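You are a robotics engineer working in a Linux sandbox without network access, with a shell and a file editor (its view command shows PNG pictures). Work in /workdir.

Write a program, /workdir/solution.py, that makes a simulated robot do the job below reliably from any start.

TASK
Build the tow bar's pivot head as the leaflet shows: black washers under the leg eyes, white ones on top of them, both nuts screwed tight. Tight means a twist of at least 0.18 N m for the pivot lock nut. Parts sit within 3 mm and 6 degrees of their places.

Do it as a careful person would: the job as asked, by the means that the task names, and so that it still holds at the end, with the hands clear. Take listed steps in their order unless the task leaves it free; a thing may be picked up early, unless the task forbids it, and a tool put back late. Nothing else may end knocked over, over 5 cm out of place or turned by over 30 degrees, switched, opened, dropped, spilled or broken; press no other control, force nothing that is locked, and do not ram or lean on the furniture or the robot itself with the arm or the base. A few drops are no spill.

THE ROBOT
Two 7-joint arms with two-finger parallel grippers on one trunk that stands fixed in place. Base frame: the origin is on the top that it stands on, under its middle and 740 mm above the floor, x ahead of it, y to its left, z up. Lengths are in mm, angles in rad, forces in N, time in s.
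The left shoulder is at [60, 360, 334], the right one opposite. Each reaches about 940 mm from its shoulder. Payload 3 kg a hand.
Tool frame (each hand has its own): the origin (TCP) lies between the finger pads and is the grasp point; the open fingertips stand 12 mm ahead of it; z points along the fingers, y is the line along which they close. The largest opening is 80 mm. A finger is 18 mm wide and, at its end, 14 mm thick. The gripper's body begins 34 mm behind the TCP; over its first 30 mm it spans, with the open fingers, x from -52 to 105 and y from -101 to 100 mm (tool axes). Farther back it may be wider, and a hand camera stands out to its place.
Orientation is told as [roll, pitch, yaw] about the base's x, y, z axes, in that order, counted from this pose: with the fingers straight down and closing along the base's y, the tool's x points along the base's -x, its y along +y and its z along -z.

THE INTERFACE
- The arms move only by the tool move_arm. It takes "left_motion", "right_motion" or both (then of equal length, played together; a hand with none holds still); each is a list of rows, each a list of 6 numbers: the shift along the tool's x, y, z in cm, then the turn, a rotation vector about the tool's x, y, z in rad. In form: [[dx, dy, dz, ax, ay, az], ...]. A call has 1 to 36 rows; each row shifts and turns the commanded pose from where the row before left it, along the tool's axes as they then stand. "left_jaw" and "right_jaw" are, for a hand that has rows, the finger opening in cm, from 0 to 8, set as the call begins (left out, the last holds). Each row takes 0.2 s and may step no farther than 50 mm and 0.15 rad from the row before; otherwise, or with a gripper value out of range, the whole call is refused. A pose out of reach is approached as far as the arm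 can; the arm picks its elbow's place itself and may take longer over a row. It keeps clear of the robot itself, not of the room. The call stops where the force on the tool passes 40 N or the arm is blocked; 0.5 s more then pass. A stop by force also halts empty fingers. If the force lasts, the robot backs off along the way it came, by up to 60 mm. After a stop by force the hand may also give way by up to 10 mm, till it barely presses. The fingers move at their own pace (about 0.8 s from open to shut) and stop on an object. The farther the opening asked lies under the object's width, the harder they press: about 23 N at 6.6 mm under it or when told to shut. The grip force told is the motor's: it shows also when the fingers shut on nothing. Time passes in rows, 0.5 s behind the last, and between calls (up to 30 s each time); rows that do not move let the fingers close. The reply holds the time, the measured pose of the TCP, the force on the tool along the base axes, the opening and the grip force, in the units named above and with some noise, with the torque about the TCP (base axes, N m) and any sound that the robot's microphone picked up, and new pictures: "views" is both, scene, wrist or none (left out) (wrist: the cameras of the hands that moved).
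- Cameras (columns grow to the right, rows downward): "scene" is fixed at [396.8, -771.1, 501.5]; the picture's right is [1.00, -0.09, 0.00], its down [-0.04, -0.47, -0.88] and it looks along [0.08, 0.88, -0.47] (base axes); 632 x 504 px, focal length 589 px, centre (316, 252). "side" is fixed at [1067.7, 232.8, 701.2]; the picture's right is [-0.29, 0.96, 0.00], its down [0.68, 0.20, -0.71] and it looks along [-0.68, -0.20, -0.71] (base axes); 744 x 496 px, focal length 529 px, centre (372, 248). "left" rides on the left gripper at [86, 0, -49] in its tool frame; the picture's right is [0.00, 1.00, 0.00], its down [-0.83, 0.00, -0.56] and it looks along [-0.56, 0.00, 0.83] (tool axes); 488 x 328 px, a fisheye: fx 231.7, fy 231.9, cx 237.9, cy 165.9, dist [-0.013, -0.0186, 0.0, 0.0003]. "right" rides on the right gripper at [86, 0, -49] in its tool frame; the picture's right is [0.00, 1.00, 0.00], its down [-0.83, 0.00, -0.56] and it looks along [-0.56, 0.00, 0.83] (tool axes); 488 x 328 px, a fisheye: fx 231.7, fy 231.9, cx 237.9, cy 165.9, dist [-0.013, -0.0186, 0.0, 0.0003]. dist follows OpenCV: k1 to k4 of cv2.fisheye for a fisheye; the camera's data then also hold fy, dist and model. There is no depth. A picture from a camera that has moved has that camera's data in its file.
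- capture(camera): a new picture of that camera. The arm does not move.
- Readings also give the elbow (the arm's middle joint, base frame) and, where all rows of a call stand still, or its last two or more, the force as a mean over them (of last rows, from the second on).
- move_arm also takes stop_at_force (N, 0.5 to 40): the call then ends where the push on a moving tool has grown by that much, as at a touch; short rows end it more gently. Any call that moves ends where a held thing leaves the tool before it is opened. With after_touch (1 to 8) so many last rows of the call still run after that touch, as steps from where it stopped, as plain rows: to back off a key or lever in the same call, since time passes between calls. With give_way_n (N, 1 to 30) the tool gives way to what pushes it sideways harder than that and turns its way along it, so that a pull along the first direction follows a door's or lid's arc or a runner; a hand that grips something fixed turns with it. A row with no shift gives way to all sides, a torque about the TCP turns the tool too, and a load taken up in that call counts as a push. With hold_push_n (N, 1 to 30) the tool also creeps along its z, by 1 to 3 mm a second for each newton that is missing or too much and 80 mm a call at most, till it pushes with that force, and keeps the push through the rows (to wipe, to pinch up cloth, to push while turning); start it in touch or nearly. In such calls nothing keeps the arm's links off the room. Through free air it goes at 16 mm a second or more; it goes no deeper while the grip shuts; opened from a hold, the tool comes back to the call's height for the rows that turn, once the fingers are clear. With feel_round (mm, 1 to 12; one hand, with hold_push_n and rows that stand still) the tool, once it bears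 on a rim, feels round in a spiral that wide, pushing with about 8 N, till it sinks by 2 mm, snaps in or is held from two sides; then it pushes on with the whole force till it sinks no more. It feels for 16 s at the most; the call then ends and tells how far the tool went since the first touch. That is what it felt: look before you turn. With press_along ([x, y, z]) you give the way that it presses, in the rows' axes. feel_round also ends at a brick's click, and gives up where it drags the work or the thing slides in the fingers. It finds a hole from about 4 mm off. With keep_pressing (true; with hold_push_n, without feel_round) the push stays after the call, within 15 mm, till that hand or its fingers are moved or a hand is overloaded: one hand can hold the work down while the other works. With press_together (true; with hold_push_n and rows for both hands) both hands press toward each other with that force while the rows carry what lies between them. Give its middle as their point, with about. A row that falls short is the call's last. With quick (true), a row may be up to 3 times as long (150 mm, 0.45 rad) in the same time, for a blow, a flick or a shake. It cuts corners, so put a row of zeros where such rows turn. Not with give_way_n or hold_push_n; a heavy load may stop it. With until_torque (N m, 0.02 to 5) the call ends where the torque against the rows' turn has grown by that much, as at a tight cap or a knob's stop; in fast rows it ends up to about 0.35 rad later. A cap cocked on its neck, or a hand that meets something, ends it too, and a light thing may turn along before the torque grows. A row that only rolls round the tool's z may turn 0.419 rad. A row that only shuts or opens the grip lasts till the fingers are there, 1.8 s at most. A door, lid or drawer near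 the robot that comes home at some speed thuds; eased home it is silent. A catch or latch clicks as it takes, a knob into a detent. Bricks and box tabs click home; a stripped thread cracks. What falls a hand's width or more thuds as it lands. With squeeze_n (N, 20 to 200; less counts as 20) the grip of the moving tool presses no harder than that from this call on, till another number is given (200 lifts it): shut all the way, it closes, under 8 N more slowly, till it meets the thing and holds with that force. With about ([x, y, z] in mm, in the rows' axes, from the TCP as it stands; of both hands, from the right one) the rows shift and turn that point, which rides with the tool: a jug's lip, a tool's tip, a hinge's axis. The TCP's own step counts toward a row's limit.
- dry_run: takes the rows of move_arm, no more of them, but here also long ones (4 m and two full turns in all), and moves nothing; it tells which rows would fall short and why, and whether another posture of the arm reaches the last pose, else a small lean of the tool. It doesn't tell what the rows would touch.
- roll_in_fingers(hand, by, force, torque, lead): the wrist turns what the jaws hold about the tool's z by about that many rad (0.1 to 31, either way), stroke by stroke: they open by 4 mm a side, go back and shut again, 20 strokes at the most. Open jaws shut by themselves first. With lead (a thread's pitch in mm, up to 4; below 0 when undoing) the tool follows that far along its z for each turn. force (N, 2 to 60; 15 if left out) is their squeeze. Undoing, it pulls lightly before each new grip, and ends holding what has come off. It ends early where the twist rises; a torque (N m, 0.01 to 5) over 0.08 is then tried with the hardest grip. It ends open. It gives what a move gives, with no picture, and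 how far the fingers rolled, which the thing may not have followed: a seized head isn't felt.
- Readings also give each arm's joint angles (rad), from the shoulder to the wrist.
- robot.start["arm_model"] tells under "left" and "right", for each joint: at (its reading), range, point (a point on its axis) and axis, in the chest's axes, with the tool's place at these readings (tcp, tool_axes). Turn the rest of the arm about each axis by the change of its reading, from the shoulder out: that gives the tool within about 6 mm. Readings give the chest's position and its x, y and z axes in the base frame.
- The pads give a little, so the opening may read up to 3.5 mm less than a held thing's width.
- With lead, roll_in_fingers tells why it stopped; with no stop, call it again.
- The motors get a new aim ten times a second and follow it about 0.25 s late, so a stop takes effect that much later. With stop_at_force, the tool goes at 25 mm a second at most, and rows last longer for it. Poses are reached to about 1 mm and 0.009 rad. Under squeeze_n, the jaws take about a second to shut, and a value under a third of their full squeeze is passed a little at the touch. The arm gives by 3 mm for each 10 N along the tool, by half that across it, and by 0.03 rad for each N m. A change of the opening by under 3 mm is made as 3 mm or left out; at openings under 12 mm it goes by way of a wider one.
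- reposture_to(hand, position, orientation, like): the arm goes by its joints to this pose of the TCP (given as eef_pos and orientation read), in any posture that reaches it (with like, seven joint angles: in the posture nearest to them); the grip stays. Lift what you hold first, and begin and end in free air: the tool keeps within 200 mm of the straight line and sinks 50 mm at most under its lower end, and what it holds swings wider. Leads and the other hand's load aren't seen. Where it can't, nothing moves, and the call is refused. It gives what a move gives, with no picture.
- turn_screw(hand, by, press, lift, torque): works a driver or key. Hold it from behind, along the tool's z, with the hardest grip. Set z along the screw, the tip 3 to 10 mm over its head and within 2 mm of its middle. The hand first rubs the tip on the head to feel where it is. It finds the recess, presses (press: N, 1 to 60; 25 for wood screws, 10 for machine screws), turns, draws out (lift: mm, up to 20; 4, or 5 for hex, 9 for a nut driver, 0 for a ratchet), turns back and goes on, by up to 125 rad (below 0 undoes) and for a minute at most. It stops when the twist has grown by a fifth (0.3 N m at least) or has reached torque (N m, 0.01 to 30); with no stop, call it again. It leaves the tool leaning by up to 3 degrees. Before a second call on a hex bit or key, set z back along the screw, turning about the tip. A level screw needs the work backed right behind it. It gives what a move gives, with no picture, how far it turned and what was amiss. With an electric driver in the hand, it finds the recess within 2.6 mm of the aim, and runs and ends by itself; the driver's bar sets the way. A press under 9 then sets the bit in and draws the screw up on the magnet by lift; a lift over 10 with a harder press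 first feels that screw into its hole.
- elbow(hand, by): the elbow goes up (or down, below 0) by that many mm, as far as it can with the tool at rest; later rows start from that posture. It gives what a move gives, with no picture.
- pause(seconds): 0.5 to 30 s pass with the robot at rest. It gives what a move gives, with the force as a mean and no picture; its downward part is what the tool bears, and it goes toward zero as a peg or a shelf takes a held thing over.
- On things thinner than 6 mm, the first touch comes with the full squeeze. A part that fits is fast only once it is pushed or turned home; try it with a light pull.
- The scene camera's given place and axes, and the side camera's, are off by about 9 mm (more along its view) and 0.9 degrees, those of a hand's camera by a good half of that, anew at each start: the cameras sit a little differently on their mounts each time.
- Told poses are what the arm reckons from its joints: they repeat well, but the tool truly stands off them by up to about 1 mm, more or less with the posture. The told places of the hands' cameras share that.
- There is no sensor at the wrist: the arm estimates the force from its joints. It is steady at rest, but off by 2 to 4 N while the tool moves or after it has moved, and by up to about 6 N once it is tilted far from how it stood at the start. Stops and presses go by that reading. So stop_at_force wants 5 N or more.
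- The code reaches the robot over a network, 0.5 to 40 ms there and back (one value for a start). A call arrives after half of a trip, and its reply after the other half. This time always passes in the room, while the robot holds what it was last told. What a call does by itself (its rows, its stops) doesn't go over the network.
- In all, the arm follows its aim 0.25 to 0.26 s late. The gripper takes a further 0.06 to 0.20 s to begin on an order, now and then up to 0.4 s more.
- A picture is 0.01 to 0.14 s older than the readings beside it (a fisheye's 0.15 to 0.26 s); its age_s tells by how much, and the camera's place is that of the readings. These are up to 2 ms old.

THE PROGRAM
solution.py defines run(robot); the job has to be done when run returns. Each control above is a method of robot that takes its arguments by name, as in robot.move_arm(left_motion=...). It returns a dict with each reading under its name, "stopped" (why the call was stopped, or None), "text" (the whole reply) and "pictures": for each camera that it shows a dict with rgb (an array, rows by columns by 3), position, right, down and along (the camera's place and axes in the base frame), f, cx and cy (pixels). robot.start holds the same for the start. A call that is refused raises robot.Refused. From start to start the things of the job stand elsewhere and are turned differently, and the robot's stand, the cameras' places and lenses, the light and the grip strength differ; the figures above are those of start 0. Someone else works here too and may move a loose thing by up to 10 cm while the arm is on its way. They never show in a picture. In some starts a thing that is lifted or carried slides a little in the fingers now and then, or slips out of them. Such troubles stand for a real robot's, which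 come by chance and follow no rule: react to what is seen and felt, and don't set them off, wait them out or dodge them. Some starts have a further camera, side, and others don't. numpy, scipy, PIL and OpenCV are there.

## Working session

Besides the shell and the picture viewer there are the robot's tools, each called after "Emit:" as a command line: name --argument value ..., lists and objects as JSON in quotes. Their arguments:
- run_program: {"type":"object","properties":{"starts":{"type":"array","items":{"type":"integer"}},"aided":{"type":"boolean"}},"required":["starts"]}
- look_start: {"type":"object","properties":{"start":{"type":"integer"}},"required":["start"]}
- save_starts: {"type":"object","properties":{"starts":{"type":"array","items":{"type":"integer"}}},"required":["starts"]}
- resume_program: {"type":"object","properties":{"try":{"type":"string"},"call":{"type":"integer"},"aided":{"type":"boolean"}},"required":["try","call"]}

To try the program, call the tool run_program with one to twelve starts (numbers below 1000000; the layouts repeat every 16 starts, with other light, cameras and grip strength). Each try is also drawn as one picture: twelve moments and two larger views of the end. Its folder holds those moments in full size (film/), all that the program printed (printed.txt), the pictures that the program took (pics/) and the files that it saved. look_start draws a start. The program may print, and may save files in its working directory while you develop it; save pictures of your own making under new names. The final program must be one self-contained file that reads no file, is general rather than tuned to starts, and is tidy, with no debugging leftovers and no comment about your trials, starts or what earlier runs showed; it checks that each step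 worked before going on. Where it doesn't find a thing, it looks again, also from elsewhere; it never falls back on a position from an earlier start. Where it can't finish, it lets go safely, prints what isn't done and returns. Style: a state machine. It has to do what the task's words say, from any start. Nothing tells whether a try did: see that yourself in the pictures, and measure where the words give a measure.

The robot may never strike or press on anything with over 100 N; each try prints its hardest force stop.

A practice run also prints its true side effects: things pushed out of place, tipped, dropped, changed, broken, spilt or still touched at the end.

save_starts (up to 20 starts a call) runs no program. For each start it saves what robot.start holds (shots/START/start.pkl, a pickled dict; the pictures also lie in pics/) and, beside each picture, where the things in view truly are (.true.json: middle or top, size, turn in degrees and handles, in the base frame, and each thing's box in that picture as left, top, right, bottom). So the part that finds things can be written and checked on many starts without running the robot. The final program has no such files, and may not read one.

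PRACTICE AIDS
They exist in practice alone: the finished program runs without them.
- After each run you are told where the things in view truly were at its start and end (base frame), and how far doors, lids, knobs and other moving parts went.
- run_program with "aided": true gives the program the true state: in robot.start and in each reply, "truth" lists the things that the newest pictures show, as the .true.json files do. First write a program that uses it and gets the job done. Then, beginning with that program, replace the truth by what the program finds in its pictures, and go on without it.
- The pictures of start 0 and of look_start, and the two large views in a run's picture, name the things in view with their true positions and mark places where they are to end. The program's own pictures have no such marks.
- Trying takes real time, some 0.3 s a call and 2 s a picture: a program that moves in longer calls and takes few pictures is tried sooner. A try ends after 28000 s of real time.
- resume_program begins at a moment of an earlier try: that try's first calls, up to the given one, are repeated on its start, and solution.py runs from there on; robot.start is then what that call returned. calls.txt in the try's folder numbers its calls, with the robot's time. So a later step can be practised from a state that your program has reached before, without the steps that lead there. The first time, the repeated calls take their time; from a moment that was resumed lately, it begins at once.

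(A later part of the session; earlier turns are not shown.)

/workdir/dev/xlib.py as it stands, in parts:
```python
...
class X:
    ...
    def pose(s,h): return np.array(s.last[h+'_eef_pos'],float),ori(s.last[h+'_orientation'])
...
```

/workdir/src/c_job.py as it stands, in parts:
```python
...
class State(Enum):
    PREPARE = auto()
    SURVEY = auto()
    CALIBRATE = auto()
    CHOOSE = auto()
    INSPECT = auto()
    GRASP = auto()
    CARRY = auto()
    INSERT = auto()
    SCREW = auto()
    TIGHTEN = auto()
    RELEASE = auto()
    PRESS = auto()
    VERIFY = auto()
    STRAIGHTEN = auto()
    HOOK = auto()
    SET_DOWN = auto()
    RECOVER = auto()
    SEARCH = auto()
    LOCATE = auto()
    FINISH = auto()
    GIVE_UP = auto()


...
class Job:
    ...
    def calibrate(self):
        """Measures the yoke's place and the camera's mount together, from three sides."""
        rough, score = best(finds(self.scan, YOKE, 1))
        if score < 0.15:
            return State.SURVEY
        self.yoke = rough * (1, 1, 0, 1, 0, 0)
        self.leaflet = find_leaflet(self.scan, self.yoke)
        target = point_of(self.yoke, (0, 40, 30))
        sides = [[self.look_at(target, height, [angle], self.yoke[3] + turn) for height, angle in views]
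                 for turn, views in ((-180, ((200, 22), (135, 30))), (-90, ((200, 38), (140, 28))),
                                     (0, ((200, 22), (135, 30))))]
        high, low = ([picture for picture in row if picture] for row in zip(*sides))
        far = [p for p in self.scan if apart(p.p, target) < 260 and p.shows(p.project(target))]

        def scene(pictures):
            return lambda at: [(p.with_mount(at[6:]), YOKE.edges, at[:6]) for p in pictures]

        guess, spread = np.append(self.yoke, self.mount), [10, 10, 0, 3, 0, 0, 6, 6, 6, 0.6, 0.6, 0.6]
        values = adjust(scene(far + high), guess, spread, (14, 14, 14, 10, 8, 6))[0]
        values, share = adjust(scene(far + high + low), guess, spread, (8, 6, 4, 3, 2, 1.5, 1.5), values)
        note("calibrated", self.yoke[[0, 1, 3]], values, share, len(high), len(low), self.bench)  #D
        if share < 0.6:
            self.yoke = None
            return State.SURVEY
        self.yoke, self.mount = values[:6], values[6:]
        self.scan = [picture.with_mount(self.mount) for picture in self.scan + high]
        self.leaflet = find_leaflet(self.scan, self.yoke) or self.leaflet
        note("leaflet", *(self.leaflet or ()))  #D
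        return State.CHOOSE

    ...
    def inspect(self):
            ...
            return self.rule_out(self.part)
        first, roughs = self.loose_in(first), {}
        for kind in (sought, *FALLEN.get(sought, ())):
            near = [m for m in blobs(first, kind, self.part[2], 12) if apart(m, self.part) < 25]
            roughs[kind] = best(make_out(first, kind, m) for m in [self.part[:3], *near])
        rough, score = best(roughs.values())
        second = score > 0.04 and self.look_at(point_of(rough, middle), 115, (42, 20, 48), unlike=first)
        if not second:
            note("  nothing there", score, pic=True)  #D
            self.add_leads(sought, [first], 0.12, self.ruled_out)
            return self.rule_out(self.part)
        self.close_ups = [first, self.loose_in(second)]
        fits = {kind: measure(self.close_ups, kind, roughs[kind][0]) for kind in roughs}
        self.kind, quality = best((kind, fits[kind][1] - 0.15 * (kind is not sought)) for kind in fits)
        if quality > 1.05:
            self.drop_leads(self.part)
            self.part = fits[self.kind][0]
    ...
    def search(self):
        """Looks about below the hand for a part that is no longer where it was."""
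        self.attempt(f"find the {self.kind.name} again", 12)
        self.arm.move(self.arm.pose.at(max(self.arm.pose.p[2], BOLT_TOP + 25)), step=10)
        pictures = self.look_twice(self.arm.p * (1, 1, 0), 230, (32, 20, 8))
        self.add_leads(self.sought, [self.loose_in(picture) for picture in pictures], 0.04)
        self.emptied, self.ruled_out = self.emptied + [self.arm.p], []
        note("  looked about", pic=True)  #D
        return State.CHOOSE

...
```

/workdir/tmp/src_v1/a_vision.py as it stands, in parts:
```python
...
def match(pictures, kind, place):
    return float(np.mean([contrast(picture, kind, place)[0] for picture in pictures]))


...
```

Emit:
run_program --starts '[38,44,33,34,40,36]'

```text
start 38: the program ran to its end; ended at 1012 s after 748 calls; force stops 0; side effects: none; picture: runs/031_start38/film.png
truly, at the start (base frame, mm): tow bar yoke middle [374.0, 8.0, 37.0], turned 48.0 degrees; pivot bushing middle [134.0, -148.0, 20.0], turned 45.0 degrees; black thrust washer middle [290.0, -283.0, 15.0], turned 45.0 degrees; leg eye middle [614.0, 110.0, 16.0], turned 45.0 degrees; white thrust washer middle [237.0, -230.0, 15.0], turned 45.0 degrees; pivot bolt washer middle [142.0, -276.0, 2.0], turned 73.0 degrees; pivot bushing middle [219.0, -64.0, 20.0], turned 45.0 degrees; black thrust washer middle [354.0, -219.0, 15.0], turned 45.0 degrees; leg eye middle [668.0, 164.0, 16.0], turned 45.0 degrees; white thrust washer middle [301.0, -166.0, 15.0], turned 45.0 degrees; pivot bolt washer middle [231.0, 68.0, 2.0], turned -83.0 degrees; leg bumper middle [177.0, -106.0, 18.0], turned 45.0 degrees; yoke top plate middle [569.0, 251.0, 17.0], turned 45.0 degrees; pivot lock nut middle [749.0, 176.0,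 12.0], turned 45.0 degrees; pivot lock nut middle [696.0, 229.0, 12.0], turned 45.0 degrees; pivot leg tray middle [629.0, 191.0, 7.0], turned 45.0 degrees
truly, at the end (base frame, mm): tow bar yoke middle [374.0, 8.0, 37.0], turned 48.0 degrees; pivot bushing middle [312.0, -122.0, 16.0], turned -123.0 degrees; black thrust washer middle [290.0, -283.0, 15.0], turned 45.0 degrees; leg eye middle [614.0, 110.0, 16.0], turned 45.0 degrees; white thrust washer middle [237.0, -230.0, 15.0], turned 45.0 degrees; pivot bolt washer middle [142.0, -276.0, 2.0], turned 73.0 degrees; pivot bushing middle [455.0, -3.0, 28.0], turned -77.0 degrees; black thrust washer middle [354.0, -219.0, 15.0], turned 45.0 degrees; leg eye middle [668.0, 164.0, 16.0], turned 45.0 degrees; white thrust washer middle [302.0, -167.0, 15.0], turned 45.0 degrees; pivot bolt washer middle [231.0, 68.0, 2.0], turned -83.0 degrees; leg bumper middle [424.0, -37.0, 26.0], turned -138.0 degrees; yoke top plate middle [569.0, 251.0, 17.0], turned 45.0 degrees; pivot lock nut middle [749.0, 176.0, 12.0], turned 45.0 degrees; pivot lock nut middle [696.0, 229.0, 12.0], turned 45.0 degrees; pivot washer tray middle [255.0, -184.0, 7.0], turned 45.0 degrees
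Stopped: could not find the next part. Not done: bushing, black thrust washer, black thrust washer, leg eye, leg eye, white thrust washer, white thrust washer, top plate, bolt washer, bolt washer, lock nut, lock nut

start 44: the program ran to its end; ended at 610 s after 437 calls; force stops 0; side effects: none; picture: runs/031_start44/film.png
truly, at the start (base frame, mm): tow bar yoke middle [396.0, -1.0, 37.0], turned 61.0 degrees; pivot bushing middle [134.0, -148.0, 20.0], turned 45.0 degrees; black thrust washer middle [290.0, -283.0, 15.0], turned 45.0 degrees; leg eye middle [614.0, 110.0, 16.0], turned 45.0 degrees; white thrust washer middle [237.0, -230.0, 15.0], turned 45.0 degrees; pivot bolt washer middle [195.0, -379.0, 2.0], turned -44.0 degrees; pivot bushing middle [219.0, -64.0, 20.0], turned 45.0 degrees; black thrust washer middle [354.0, -219.0, 15.0], turned 45.0 degrees; leg eye middle [668.0, 164.0, 16.0], turned 45.0 degrees; white thrust washer middle [301.0, -166.0, 15.0], turned 45.0 degrees; pivot bolt washer middle [209.0, 39.0, 2.0], turned -80.0 degrees; leg bumper middle [177.0, -106.0, 18.0], turned 45.0 degrees; yoke top plate middle [569.0, 251.0, 17.0], turned 45.0 degrees; pivot lock nut middle [749.0, 176.0, 12.0], turned 45.0 degrees; pivot lock nut middle [696.0, 229.0, 12.0], turned 45.0 degrees; pivot leg tray middle [629.0, 191.0, 7.0], turned 45.0 degrees
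truly, at the end (base frame, mm): tow bar yoke middle [396.0, -1.0, 37.0], turned 61.0 degrees; pivot bushing middle [477.0, 7.0, 28.0], turned -59.0 degrees; black thrust washer middle [290.0, -283.0, 15.0], turned 45.0 degrees; leg eye middle [614.0, 110.0, 16.0], turned 45.0 degrees; white thrust washer middle [237.0, -230.0, 15.0], turned 45.0 degrees; pivot bolt washer middle [195.0, -379.0, 2.0], turned -44.0 degrees; pivot bushing middle [327.0, -63.0, 12.0], turned 87.0 degrees; black thrust washer middle [354.0, -219.0, 15.0], turned 45.0 degrees; leg eye middle [668.0, 164.0, 16.0], turned 45.0 degrees; white thrust washer middle [301.0, -166.0, 15.0], turned 45.0 degrees; pivot bolt washer middle [209.0, 39.0, 2.0], turned -80.0 degrees; leg bumper middle [455.0, -34.0, 26.0], turned -107.0 degrees; yoke top plate middle [569.0, 251.0, 17.0], turned 45.0 degrees; pivot lock nut middle [749.0, 176.0, 12.0], turned 45.0 degrees; pivot lock nut middle [696.0, 229.0, 12.0], turned 45.0 degrees; pivot washer tray middle [255.0, -184.0, 7.0], turned 45.0 degrees
Stopped: could not find the next part. Not done: bushing, black thrust washer, black thrust washer, leg eye, leg eye, white thrust washer, white thrust washer, top plate, bolt washer, bolt washer, lock nut, lock nut

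start 33: the program ran to its end; ended at 687 s after 458 calls; force stops 0; side effects: none; picture: runs/031_start33/film.png
truly, at the start (base frame, mm): tow bar yoke middle [392.0, 6.0, 37.0], turned 42.0 degrees; pivot bushing middle [113.0, -125.0, 20.0], turned 42.0 degrees; black thrust washer middle [263.0, -266.0, 15.0], turned 42.0 degrees; leg eye middle [614.0, 110.0, 16.0], turned 45.0 degrees; white thrust washer middle [212.0, -211.0, 15.0], turned 42.0 degrees; pivot bolt washer middle [90.0, -173.0, 10.0], turned -5.0 degrees; pivot bushing middle [202.0, -44.0, 20.0], turned 42.0 degrees; black thrust washer middle [329.0, -205.0, 15.0], turned 42.0 degrees; leg eye middle [668.0, 164.0, 16.0], turned 45.0 degrees; white thrust washer middle [279.0, -150.0, 15.0], turned 42.0 degrees; pivot bolt washer middle [492.0, -138.0, 2.0], turned -130.0 degrees; leg bumper middle [158.0, -84.0, 18.0], turned 42.0 degrees; yoke top plate middle [569.0, 251.0, 17.0], turned 45.0 degrees; pivot lock nut middle [749.0, 176.0, 12.0], turned 45.0 degrees; pivot lock nut middle [696.0, 229.0, 12.0], turned 45.0 degrees; brown bullet plug middle [546.0, 443.0, 7.0], turned -135.0 degrees
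truly, at the end (base frame, mm): tow bar yoke middle [392.0, 6.0, 37.0], turned 42.0 degrees; pivot bushing middle [470.0, -14.0, 28.0], turned 99.0 degrees; black thrust washer middle [263.0, -266.0, 15.0], turned 42.0 degrees; leg eye middle [614.0, 110.0, 16.0], turned 45.0 degrees; white thrust washer middle [212.0, -211.0, 15.0], turned 42.0 degrees; pivot bolt washer middle [90.0, -173.0, 10.0], turned -5.0 degrees; pivot bushing middle [380.0, 115.0, 12.0], turned 68.0 degrees; black thrust washer middle [329.0, -206.0, 15.0], turned 42.0 degrees; leg eye middle [668.0, 164.0, 16.0], turned 45.0 degrees; white thrust washer middle [278.0, -150.0, 15.0], turned 42.0 degrees; pivot bolt washer middle [492.0, -138.0, 2.0], turned -130.0 degrees; leg bumper middle [435.0, -44.0, 26.0], turned 15.0 degrees; yoke top plate middle [569.0, 251.0, 17.0], turned 45.0 degrees; pivot lock nut middle [749.0, 176.0, 12.0], turned 45.0 degrees; pivot lock nut middle [696.0, 229.0, 12.0], turned 45.0 degrees; pivot head leaflet middle [182.0, 224.0, 133.0], turned 47.0 degrees
Stopped: could not find the next part. Not done: bushing, black thrust washer, black thrust washer, leg eye, leg eye, white thrust washer, white thrust washer, top plate, bolt washer, bolt washer, lock nut, lock nut

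start 34: the program ran to its end; ended at 803 s after 573 calls; force stops 0; side effects: none; picture: runs/031_start34/film.png
truly, at the start (base frame, mm): tow bar yoke middle [411.0, 9.0, 37.0], turned 47.0 degrees; pivot bushing middle [149.0, -166.0, 20.0], turned 45.0 degrees; black thrust washer middle [305.0, -300.0, 15.0], turned 45.0 degrees; leg eye middle [614.0, 110.0, 16.0], turned 45.0 degrees; white thrust washer middle [252.0, -247.0, 15.0], turned 45.0 degrees; pivot bolt washer middle [380.0, -301.0, 10.0], turned -160.0 degrees; pivot bushing middle [234.0, -81.0, 20.0], turned 45.0 degrees; black thrust washer middle [369.0, -236.0, 15.0], turned 45.0 degrees; leg eye middle [668.0, 164.0, 16.0], turned 45.0 degrees; white thrust washer middle [316.0, -183.0, 15.0], turned 45.0 degrees; pivot bolt washer middle [465.0, -145.0, 2.0], turned -162.0 degrees; leg bumper middle [192.0, -123.0, 18.0], turned 45.0 degrees; yoke top plate middle [569.0, 251.0, 17.0], turned 45.0 degrees; pivot lock nut middle [749.0, 176.0, 12.0], turned 45.0 degrees; pivot lock nut middle [696.0, 229.0, 12.0], turned 45.0 degrees; pivot leg tray middle [629.0, 191.0, 7.0], turned 45.0 degrees
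truly, at the end (base frame, mm): tow bar yoke middle [411.0, 9.0, 37.0], turned 47.0 degrees; pivot bushing middle [244.0, -157.0, 16.0], turned 5.0 degrees; black thrust washer middle [305.0, -300.0, 15.0], turned 45.0 degrees; leg eye middle [614.0, 110.0, 16.0], turned 45.0 degrees; white thrust washer middle [252.0, -247.0, 15.0], turned 45.0 degrees; pivot bolt washer middle [381.0, -302.0, 10.0], turned -162.0 degrees; pivot bushing middle [491.0, -3.0, 28.0], turned -91.0 degrees; black thrust washer middle [369.0, -236.0, 15.0], turned 45.0 degrees; leg eye middle [668.0, 164.0, 16.0], turned 45.0 degrees; white thrust washer middle [316.0, -183.0, 15.0], turned 45.0 degrees; pivot bolt washer middle [465.0, -145.0, 2.0], turned -162.0 degrees; leg bumper middle [459.0, -36.0, 26.0], turned 120.0 degrees; yoke top plate middle [569.0, 251.0, 17.0], turned 45.0 degrees; pivot lock nut middle [749.0, 176.0, 12.0], turned 45.0 degrees; pivot lock nut middle [696.0, 229.0, 12.0], turned 45.0 degrees; pivot washer tray middle [270.0, -201.0, 7.0], turned 45.0 degrees
Stopped: could not grip the bushing. Not done: bushing, black thrust washer, black thrust washer, leg eye, leg eye, white thrust washer, white thrust washer, top plate, bolt washer, bolt washer, lock nut, lock nut

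start 40: the program ran to its end; ended at 245 s after 216 calls; force stops 0; side effects: none; picture: runs/031_start40/film.png
truly, at the start (base frame, mm): tow bar yoke middle [389.0, 14.0, 37.0], turned 48.0 degrees; pivot bushing middle [135.0, -142.0, 20.0], turned 45.0 degrees; black thrust washer middle [290.0, -278.0, 15.0], turned 45.0 degrees; leg eye middle [614.0, 110.0, 16.0], turned 45.0 degrees; white thrust washer middle [237.0, -224.0, 15.0], turned 45.0 degrees; pivot bolt washer middle [47.0, -156.0, 2.0], turned -36.0 degrees; pivot bushing middle [221.0, -58.0, 20.0], turned 45.0 degrees; black thrust washer middle [354.0, -214.0, 15.0], turned 45.0 degrees; leg eye middle [668.0, 164.0, 16.0], turned 45.0 degrees; white thrust washer middle [301.0, -161.0, 15.0], turned 45.0 degrees; pivot bolt washer middle [235.0, 86.0, 2.0], turned 166.0 degrees; leg bumper middle [178.0, -100.0, 18.0], turned 45.0 degrees; yoke top plate middle [569.0, 251.0, 17.0], turned 45.0 degrees; pivot lock nut middle [749.0, 176.0, 12.0], turned 45.0 degrees; pivot lock nut middle [696.0, 229.0, 12.0], turned 45.0 degrees; pivot leg tray middle [629.0, 191.0, 7.0], turned 45.0 degrees
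truly, at the end (base frame, mm): tow bar yoke middle [389.0, 14.0, 37.0], turned 48.0 degrees; pivot bushing middle [135.0, -142.0, 20.0], turned 45.0 degrees; black thrust washer middle [290.0, -278.0, 15.0], turned 45.0 degrees; leg eye middle [614.0, 110.0, 16.0], turned 45.0 degrees; white thrust washer middle [237.0, -224.0, 15.0], turned 45.0 degrees; pivot bolt washer middle [47.0, -156.0, 2.0], turned -36.0 degrees; pivot bushing middle [217.0, -56.0, 20.0], turned 48.0 degrees; black thrust washer middle [354.0, -214.0, 15.0], turned 45.0 degrees; leg eye middle [668.0, 164.0, 16.0], turned 45.0 degrees; white thrust washer middle [301.0, -161.0, 15.0], turned 45.0 degrees; pivot bolt washer middle [235.0, 86.0, 2.0], turned 166.0 degrees; leg bumper middle [196.0, -78.0, 17.0], turned 66.0 degrees; yoke top plate middle [569.0, 251.0, 17.0], turned 45.0 degrees; pivot lock nut middle [749.0, 176.0, 12.0], turned 45.0 degrees; pivot lock nut middle [696.0, 229.0, 12.0], turned 45.0 degrees; pivot washer tray middle [255.0, -178.0, 7.0], turned 45.0 degrees
Stopped: could not grip the red bumper. Not done: red bumper, bushing, bushing, black thrust washer, black thrust washer, leg eye, leg eye, white thrust washer, white thrust washer, top plate, bolt washer, bolt washer, lock nut, lock nut

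start 36: the program ran to its end; ended at 342 s after 284 calls; force stops 1, the hardest at 40 N; side effects: none; picture: runs/031_start36/film.png
truly, at the start (base frame, mm): tow bar yoke middle [406.0, 15.0, 37.0], turned 45.0 degrees; pivot bushing middle [137.0, -159.0, 20.0], turned 46.0 degrees; black thrust washer middle [295.0, -290.0, 15.0], turned 46.0 degrees; leg eye middle [614.0, 110.0, 16.0], turned 45.0 degrees; white thrust washer middle [241.0, -238.0, 15.0], turned 46.0 degrees; pivot bolt washer middle [587.0, -78.0, 2.0], turned -159.0 degrees; pivot bushing middle [220.0, -73.0, 20.0], turned 46.0 degrees; black thrust washer middle [357.0, -225.0, 15.0], turned 46.0 degrees; leg eye middle [668.0, 164.0, 16.0], turned 45.0 degrees; white thrust washer middle [303.0, -173.0, 15.0], turned 46.0 degrees; pivot bolt washer middle [360.0, -107.0, 2.0], turned 167.0 degrees; leg bumper middle [178.0, -116.0, 18.0], turned 46.0 degrees; yoke top plate middle [569.0, 251.0, 17.0], turned 45.0 degrees; pivot lock nut middle [749.0, 176.0, 12.0], turned 45.0 degrees; pivot lock nut middle [696.0, 229.0, 12.0], turned 45.0 degrees; pivot leg tray middle [629.0, 191.0, 7.0], turned 45.0 degrees
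truly, at the end (base frame, mm): tow bar yoke middle [406.0, 15.0, 37.0], turned 45.0 degrees; pivot bushing middle [137.0, -159.0, 20.0], turned 46.0 degrees; black thrust washer middle [295.0, -290.0, 15.0], turned 46.0 degrees; leg eye middle [614.0, 110.0, 16.0], turned 45.0 degrees; white thrust washer middle [241.0, -238.0, 15.0], turned 46.0 degrees; pivot bolt washer middle [587.0, -78.0, 2.0], turned -159.0 degrees; pivot bushing middle [220.0, -72.0, 20.0], turned 46.0 degrees; black thrust washer middle [358.0, -225.0, 15.0], turned 46.0 degrees; leg eye middle [668.0, 164.0, 16.0], turned 45.0 degrees; white thrust washer middle [303.0, -173.0, 15.0], turned 46.0 degrees; pivot bolt washer middle [360.0, -107.0, 2.0], turned 167.0 degrees; leg bumper middle [227.0, -101.0, 22.0], turned 99.0 degrees; yoke top plate middle [569.0, 251.0, 17.0], turned 45.0 degrees; pivot lock nut middle [749.0, 176.0, 12.0], turned 45.0 degrees; pivot lock nut middle [696.0, 229.0, 12.0], turned 45.0 degrees; pivot washer tray middle [258.0, -192.0, 7.0], turned 46.0 degrees
Stopped: could not grip the red bumper. Not done: red bumper, bushing, bushing, black thrust washer, black thrust washer, leg eye, leg eye, white thrust washer, white thrust washer, top plate, bolt washer, bolt washer, lock nut, lock nut
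```

```bash
cd /workdir && cat > dev/lg.py <<'E'
"""lg.py RUN [from_done [to_done]] : compact log"""
import sys,re
run=sys.argv[1]; lo=int(sys.argv[2]) if len(sys.argv)>2 else 0; hi=int(sys.argv[3]) if len(sys.argv)>3 else 99
done=0; out=[]
for l in open(f'/workdir/runs/{run}/log.txt'):
    m=re.match(r'([A-Z_]+) (\d+) t=(\d+) #(\d+)',l)
    if m:
        done=int(m[2])
        if lo<=done<=hi and m[1] in('CHOOSE','SURVEY','GIVE_UP','FINISH'): out.append(f'\n{m[1][:3]}{done}#{m[4]}')
        elif lo<=done<=hi and m[1] in('RECOVER','SET_DOWN','LOCATE','HOOK','SEARCH','STRAIGHTEN'): out.append(f' {m[1][:3]}')
        continue
    if not lo<=done<=hi or 'stroke' in l or 'calibrated' in l or 'leaflet' in l: continue
    l=re.sub(r'stopped in row \d+ \(left hand\):? ?','',l.strip()); l=re.sub(r'; the commanded pose.*','',l).replace('the left tool went since the first touch','went').replace('the force on the tool changed by as much as was asked','touch')
    def r(m): return '['+' '.join(str(round(float(v))) for v in m[1].split())+']'
    m=re.match(r'(.*?) (\[.*?\]) ([\d.-]+) leaning (\[.*?\]) ([\d.-]+) (pic\d+)',l)
    if m: l=f'{m[2]}{m[3]}'+(f'~{m[4]}{m[5]}' if float(m[5])>float(m[3])+.1 else '')+'p'+m[6][3:]
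    if l.startswith('above'): l=re.sub(r'moved \[.*?\]','',l).replace('above','ab')
    if l.startswith('down'): l=re.sub(r'down \[\S+ \S+ (\S+)\] (\w).*',r'dn \1\2',l)
    if l.startswith('in hand'): l='ih '+l.split('moved ')[1]
    if l.startswith('lowered'): l=re.sub(r'lowered (\S+) (\w).*',r'lo \1\2',l)
    if l.startswith('yoke'): l='y '+re.sub(r'.*\] ','',l)
    if l.startswith('gripped'): l=re.sub(r'gripped (\S+) \S+',r'gr \1',l)
    l=re.sub(r'^[a-z ]+(\[\(.*?\)).*',r'\1]',l)
    if not l.startswith('leg'): l=re.sub(r'\[([-\d. ]+)\]',r,l); l=re.sub(r'( 0)+\]',']',l)
    l=re.sub(r'(\d)\.00\b',r'\1',l).replace('pic','p').replace('looked about','').replace('nothing there','none').replace('recover ','')
    out.append('|'+l.replace(', ',','))
print(''.join(out))
E
for s in 38 44 33 34 40 36; do echo "== $s"; python3 dev/lg.py 031_start$s | cut -c1-420 | head -13; done
```

```text
== 38

SUR0#2
CHO0#34|[(0.42,178,-107)]|[178 -106 4]1.38p18|[176 -108 7 104]0.87p18|ab [178 -106 36] 15 0  0.88 p19|dn 0.1F|gr 21.80 [0 0 -32 -15]|DROP red bumper [225 -93 115] REC|[225 -92 114] 0 SEA| p21
CHO0#59|[(0.43,224,-87)]|[222 -88 13]0.84~[227 -92 13 0 -11 -10]1.57p23|[227 -88 8 157]0.71p23|ab [224 -89 44] -90 0  0.79 p24|dn -0.6F|gr 22.20 [3 4 -31 90 10 -11] SET|set down [403 118] [404 114 32] -90 -11.12 True
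CHO0#80|[(1.1,404,117)]|[406 117]1.90p27|[406 115 0 6]0.94~[406 115 1 6 -8]1.07p27|ab [406 117 32] -105 0  1 p28|dn -0.4F|gr 21.80 [0 0 -32 105]|DROP red bumper [419 2 115] REC|[420 3 116] 0 SEA| p30
CHO0#106|[(0.34,422,0)]|[420 0 10]0.79~[416 0 9 0 0 19]0.94p32|[418 0 13 89]0.97p32|[417 -3 17]0.81~[410 0 17 0 1 24]1.31p34|[417 1 14 110]0.93p34|ab [418 0 47] -15 0  0.60 p35|dn -0.5F|gr 22.60 [-7 -2 -29 15 -5 23] SET|set down [461 92] [457 94 33] -35 22.93 True
CHO0#129|[(1.1,461,92)]|[460 92]1.81p38|[459 93 2 62]0.92~[462 91 1 57 -3 -6]1.03p38|ab [460 92 32] -45 0  0.98 p39|dn 0.4F|gr 21.80 [0 1 -32 45]|ih [0 -1] 0.54|y 0.86 p40|lo 12.16T|y 0.78 p42|seated [0 -1 0 0 0 1] 1.43 True
CHO1#159|[(0.73,221,-64)]|[220 -64 4]1.11p44|[226 -63 1 105]0.95p44|ab [220 -64 38] 0 0  0.79 p45|dn 0.5F|gr 22.60 [1 0 -34]|DROP bushing [289 -45 118] REC|[290 -45 118] 0 SEA| p47
CHO1#182|[(0.83,275,-30)]|[274 -31 1]1.90p49|[274 -31 1 60]0.93p49|ab [274 -31 34] -45 0  0.97 p50|dn 0.9F|gr 23 [0 0 -34 45]|ih [-1] 0.81|y 0.95 p51|lo 11.80F|y 0.93 p53|seated [0] 0.97 True
CHO2#207|[(0.68,135,-149)]|[136 -148 4]1.80p55|[137 -146 6 146]0.94p55|ab [136 -148 38] -165 0  0.89 p56|dn 1.0F|gr 23.40 [0 0 -33 165]|DROP bushing [286 -103 117] REC|[287 -103 117] 0 SEA| p58
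CHO2#231|[(0.19,312,-117)]|[316 -124 -4]0.82p60|[315 -123 2 60]1.02~[316 -123 2 62 0 -9]1.17p60|[310 -118 4]0.72p62|[313 -122 3 59]1.33p62|ab [310 -121 22] -31.22 14  0.50 p63|dn 7.8T
CHO2#246|[(1.0,313,-122)]|[317 -125 -5]0.83p65|[315 -123 2 58]1.02~[316 -122 2 61 4 -11]1.13p65|[309 -119 3]0.65p67|[315 -122 0 56]0.93p67|[317 -125 -5]0.81p69|[314 -120 -9 141]0.78p69
CHO2#258|[(0.07,148,-128)]
== 44

SUR0#2
CHO0#34|[(0.57,178,-107)]|[177 -106 4]1.55p18|[179 -105 3 127]0.62p18|ab [177 -106 36] 0 0  0.88 p19|dn 1.1F|gr 22.20 [0 0 -33]|DROP red bumper [416 -44 116] REC|[416 -44 116] 0 SEA| p21
CHO0#57|[(0.84,410,-54)]|[409 -54 12]1.61p23|[411 -53 12 112]0.90p23|ab [408 -54 44] -75 0  0.77 p24|dn 0.0F|gr 22.50 [0 0 -32 75]|DROP red bumper [416 -50 115] REC|[416 -50 115] 0 SEA| p26
CHO0#83|[(0.89,411,-42)]|[410 -41 12]1.36p28|[409 -40 14 40]0.76p28|ab [410 -41 44] -75 0  0.71 p29|dn 0.0F|gr 22.20 [0 0 -32 75]|ih [0 0 0 0 1] 0.56|y 0.81 p30|lo 12.70T|y 0.87 p32|seated [0] 1.46 True
CHO1#107|[(0.72,219,-64)]|[220 -64 4]1.07p34|[225 -62 2 114]0.98p34|ab [220 -64 38] -0 0  0.82 p35|dn -0.3F|gr 22.80 [0 0 -33]|DROP bushing [238 -59 116] REC|[239 -59 116] 0 SEA| p37
CHO1#133|[(0.61,134,-149)]|[135 -149 4]1.76p39|[138 -150 4 76]1.00p39|ab [135 -149 38] -15 0  0.91 p40|dn 0.4F|gr 23.40 [0 0 -34 15]|ih [0 1 0 0 1] 0.84|y 0.89 p41|lo 11.88F|y 0.93 p43|seated [0] 0.92 True
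CHO2#155|[(0.55,233,-58)]|[232 -58 4]1.71p45|[230 -61 4 145]1.03p45|ab [232 -58 38] -105 0  0.94 p46|dn 0.0F|gr 23.10 [0 0 -34 105]|DROP bushing [290 -62 116] REC|[290 -62 117] 0 SEA| p48
CHO2#178|[(0.34,328,-64)]|[329 -60 -4]0.55~[329 -63 -6 0 -5 2]0.67p50|[327 -64 0 88]1.57p50
CHO2#182|[(0.06,148,-128)]
SUR2#182
CHO2#202|[(0.4,326,-65)]|[322 -66 -9]0.76~[323 -63 -10 0 4 -3]0.87p62|[327 -63 0 87]1.64p62
CHO2#206|[(0.12,325,-194)]|none 0.02 p63
== 33

SUR0#2
CHO0#34|[(0.66,157,-84)]|[157 -84 5]1.44p18|[159 -84 4 97]0.87p18|ab [157 -84 36] 15 0  0.86 p19|dn 0.6F|gr 21.40 [0 1 -33 -15]|DROP red bumper [253 -70 116] REC|[253 -70 117] 0 SEA| p21
CHO0#59|[(0.59,248,-71)]|[248 -71 3]1.45p23|[251 -69 0 123]0.85p23|ab [248 -71 36] 30 0  0.78 p24|dn 0.5F|gr 21.10 [0 1 -32 -30]|DROP red bumper [287 -65 116] REC|[287 -66 116] 0 SEA| p26
CHO0#82|[(0.35,296,-52)]|[297 -50 -3]0.79p28|[296 -52 -1 141]1.53p28|ab [292 -57 17] -128.79 -30  0.75 p29|dn 0.7F|gr 21.10 [3 0 -18 -90 0 -30] SET|set down [430 112] [436 118 18] 51.21 -50 True
CHO0#103|[(1.1,428,108)]|[427 107 -1]0.74~[425 108 -3 0 -2 8]0.88p32|[428 109 -1 142]1.48p32|ab [429 110 18] -127.81 14  0.95 p33|dn -0.1F|gr 20.80 [-1 1 -18 -90 0 14] SET|set down [430 112] [433 113 23] 32.19 -54 True
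CHO0#124|[(1.1,420,105)]|[435 115]1.52p36|[436 117 -1 126]0.62p36|ab [435 115 32] -135 0  1 p37|dn 0.3F|gr 21.40 [0 0 -32 135]|ih [0 0 0 0 -1] 0.46|y 0.78 p38|lo 12.04T|y 0.76 p40|seated [0] 1.43 True
CHO1#151|[(0.73,203,-43)]|[201 -43 4]1.51p42|[205 -43 4 98]0.92p42|ab [201 -44 38] 0 0  0.88 p43|dn -0.3F|gr 22.80 [0 0 -33]|DROP bushing [248 -37 117] REC|[249 -38 117] 0 SEA| p45
CHO1#176|[(0.72,112,-125)]|[113 -124 4]1.74p47|[118 -128 -7 68]0.69p47|ab [113 -124 38] -195 0  0.93 p48|dn 0.1F|gr 23.10 [1 0 -34 -165]|ih [0 -1] 0.84|y 0.90 p49|lo 11.61T|y 0.92 p51|seated [1 0 0 0 0 1] 1.01 True
CHO2#202|[(0.25,249,-64)]|[249 -69 -2]0.49p53|[248 -63 4 -4]1.33p53|ab [248 -60 22] -93.61 14  0.91 p54|dn 3.7T
CHO2#212|[(1.0,248,-63)]|[247 -65 1]0.54p56|[248 -62 7 177]1.40p56|ab [248 -59 25] -92.76 14  0.39 p57|dn 0.9F|gr 22.80 [-1 -1 -19 -90 -1 14] SET|set down [430 112] [435 112 26] 7.24 -54 True
CHO2#230|[(1.1,419,110)]|[438 113]1.68p60|[442 112 0 82]1.02p60|ab [438 113 34] -30 0  0.96 p61|dn -0.1F|gr 22.80 [-1 0 -33 30]|DROP bushing [434 94 116] REC|[434 94 117] 0 SEA| p63
CHO2#256|[(0.2,382,114)]|[385 114 -10]0.88p65|[380 116 0 68]1.73p65
== 34

SUR0#2
CHO0#34|[(0.36,193,-123)]|[192 -123 5]1.50p18|[194 -122 4 113]0.86~[194 -123 5 109 3 -8]0.97p18|ab [193 -123 36] 15 0  0.92 p19|dn -0.2F|gr 21.40 [0 0 -32 -15]|DROP red bumper [460 -37 115] REC|[461 -36 115] 0|y 0.82 p21|seated [3 1 0 0 1 2] 0.66 False|caught? [0 0 18 0 -2 3] 0.92|ab [462 -36 61] 47.13 0  0.33 p22
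CHO0#58|red bumper []
SUR0#58
CHO0#78|[(0.27,475,-41)]|[458 -28 7]0.64~[453 -25 8 0 10 12]0.75p34|[454 -28 5 7]0.57p34|[470 -47 7]0.63~[467 -48 8 0 -4 6]0.74p36|[465 -43 16 27]0.68~[464 -42 17 26 3 2]0.79p36|[454 -32 2]0.61~[452 -30 9 0 8 14]0.73p38|[458 -32 10 161]0.53p38
CHO0#90|red bumper []
SUR0#90
CHO0#110|[(0.27,469,-45)]|[460 -29 10]0.58~[456 -24 10 0 12 12]0.76p50|[454 -28 6 12]0.59p50|[469 -48 6]0.59~[467 -50 8 0 -7 6]0.71p52|[465 -44 16 27]0.69p52|[455 -33 5]0.64~[453 -30 12 0 9 18]0.91p54|[454 -33 5]0.57p54|[475 -41 11]0.59p56|[465 -36 14 156]0.65p56
CHO0#126|[(0.14,480,-61)]|[466 -43 11]0.65~[466 -45 14 0 -10 4]0.81p58|[465 -54 -8 114]0.62p58|[465 -37 15]0.55~[464 -37 15 0 -1 6]0.66p60|[468 -38 3 165]0.53p60|[468 -40 17]0.64~[460 -36 26 0 0 20]1.53p62|[467 -47 8 39]0.61p62|ab [467 -36 56] -135 0  0.73 p63|dn 0.4F|gr 25.80 [4 -5 -31 135 -14 -14] SET|set down [548 -118] [546 -121 34] -135 -13.82 True
CHO0#155|[(1.1,548,-119)]|[544 -116]1.96p66|[543 -117 0 137]1.07p66|ab [544 -116 32] -150 0  1 p67|dn -0.2F|gr 21.40 [0 0 -32 150]|DROP red bumper [538 -110 115]|!! 170 heard: thud REC|[539 -110 115] 0 SEA| p69
CHO0#179|[(0.43,632,-20)]|[633 -19 -1]0.99~[632 -18 -2 0 8 -4]1.14p71|[632 -20 -1 135]1.61~[634 -22 -1 136 -8 -9]1.77p71|ab [635 -19 17] -134.55 14  0.72 p72|dn 0.5F|gr 21.10 [-1 1 -19 -92 12 15] SET|set down [439 147] [444 148 24] 25.45 -54 True
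CHO0#198|[(1.1,429,142)]|[445 149]1.48p75|[438 145 11 122]0.66p75|ab [446 149 32] -150 0  1 p76|dn 0.1F|gr 21.10 [0 0 -32 150]|ih [2 0 1 0 0 1] 0.48|y 0.82 p77|lo 12.37T|y 0.81 p79|seated [0] 1.45 True
== 40

SUR0#2
CHO0#34|[(0.35,179,-99)]|[179 -99 4]1.35p18|[176 -101 8 106]0.83p18|ab [179 -99 36] -0 0  0.87 p19|dn 0.3F|gr 21 [0 0 -32]|DROP red bumper [227 -86 116] REC|[227 -86 116] 0 SEA| p21
CHO0#60|[(0.4,197,-77)]|[195 -79 4]0.73p23|[197 -77 4 66]1.42p23|ab [194 -75 22] -24.93 14  0.93 p24|dn 22.6T
CHO0#72|[(1.0,197,-77)]|[199 -76 2]0.87p26|[198 -76 3 65]1.45p26|ab [195 -75 22] -24.64 14  0.95 p27|dn 22.6T
CHO0#83|[(1.0,198,-76)]|[199 -75 2]0.82p29|[198 -76 3 65]1.34p29|ab [195 -75 22] -24.82 14  0.95 p30|dn 22.6T
CHO0#92|[(1.0,197,-76)]|[199 -76 2]0.88p32|[198 -76 4 66]1.35p32|ab [203 -79 21] -24.07 -30  0.67 p33|SHORT [4 -2 8] 0.01 {}|dn 28.3F
CHO0#100|[(1.0,198,-76)]|SHORT [-1 2 -5] 0.02 {}|[200 -74]0.82p36|[197 -77 3 66]1.52p36|ab [194 -76 22] -23.98 14  0.98 p37|dn 22.7T
CHO0#112|[(1.0,197,-77)]|[198 -75 3]0.78p39|[197 -76 5 66]1.29p39|ab [203 -79 21] -23.91 -30  0.73 p40|SHORT [4 -2 7] 0.02 {}|dn 27.8F
CHO0#120|[(1.0,198,-76)]|SHORT [-2 2 -6] 0.02 {}|[199 -74 1]0.72~[201 -79 -1 0 -8 -2]0.88p43|[197 -77 3 66]1.46p43|ab [194 -76 22] -23.80 14  0.90 p44|dn 23.1T
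CHO0#131|[(1.0,197,-77)]|[198 -75 3]0.75p46|[197 -77 4 66]1.30~[198 -74 4 66 11 -4]1.41p46|ab [204 -78 21] -24.07 -30  0.81 p47|SHORT [4 -2 7] 0.01 {}|dn 28.2F
CHO0#139|[(1.0,198,-74)]|SHORT [-3 1 -5] 0.01 {}|[200 -74 1]0.72p50|[197 -77 3 66]1.43p50|ab [194 -75 22] -24.19 14  0.95 p51|dn 23.1T
CHO0#153|[(1.0,197,-76)]|[198 -75 2]0.78p53|[197 -76 3 65]1.32~[198 -74 4 66 12 -4]1.44p53|ab [204 -78 20] -24.54 -30  0.85 p54|SHORT [4 -1 7] 0.01 {}|dn 27.9F
== 36

SUR0#2
CHO0#34|[(0.59,179,-116)]|[178 -116 4]1.64p18|[180 -115 3 116]0.82~[180 -114 4 114 8 -6]0.94p18|ab [178 -116 36] 0 0  0.87 p19|dn -0.2F|gr 21 [0 0 -32]|DROP red bumper [207 -108 115] REC|[206 -108 115] 0 SEA| p21
CHO0#60|[(0.74,200,-108)]|[201 -108 4]1.70p23|[201 -108 5 102]0.98p23|ab [201 -108 36] 15 0  0.96 p24|dn 0.8F|gr 20.90 [0 0 -32 -15]|DROP red bumper [248 -94 116] REC|[247 -95 116] 0 SEA| p26
CHO0#86|[(0.26,222,-97)]|[229 -95 2]0.82p28|[222 -95 10 52]0.66p28|[223 -96 3]0.77p30|[227 -96 8 63]1.05p30|[228 -95 3]0.85p32|[225 -96 5 50]0.62p32
CHO0#100|red bumper []
SUR0#100
CHO0#120|[(0.39,229,-97)]|[223 -97 4]0.78p44|[229 -98 13 83]1.03p44|[233 -95 20]0.95~[232 -96 14 0 0 -10]1.13p46|[229 -96 13 111]1.33p46|ab [232 -95 31] -158.49 14  0.44 p47|dn 17.4T
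CHO0#133|[(1.0,229,-96)]|[229 -95 10]0.87p49|[229 -96 13 110]1.31p49|ab [232 -95 31] -160.10 14  0.49 p50|dn 16.9T
CHO0#142|[(1.0,229,-96)]|[232 -95 16]0.90~[233 -96 18 0 -4 -5]1.02p52|[229 -97 11 107]1.32p52|ab [232 -96 31] -162.37 14  0.49 p53|dn 16.7T
CHO0#152|[(1.0,230,-97)]|[230 -95 10]0.86p55|[230 -96 14 107]1.34p55|ab [223 -98 30] -162.86 -30  0.54 p56|dn 17.0T
CHO0#162|[(1.0,229,-96)]|[231 -95 16]0.90p58|[230 -96 14 107]1.28p58|ab [232 -96 31] -162.82 14  0.47 p59|dn 16.8T
CHO0#174|[(1.0,229,-96)]|[232 -95 18]0.89p61|[229 -97 11 104]1.21~[230 -97 15 106 -3 2]1.33p61|ab [224 -98 30] -164.50 -30  0.44 p62|dn 17.4T
```

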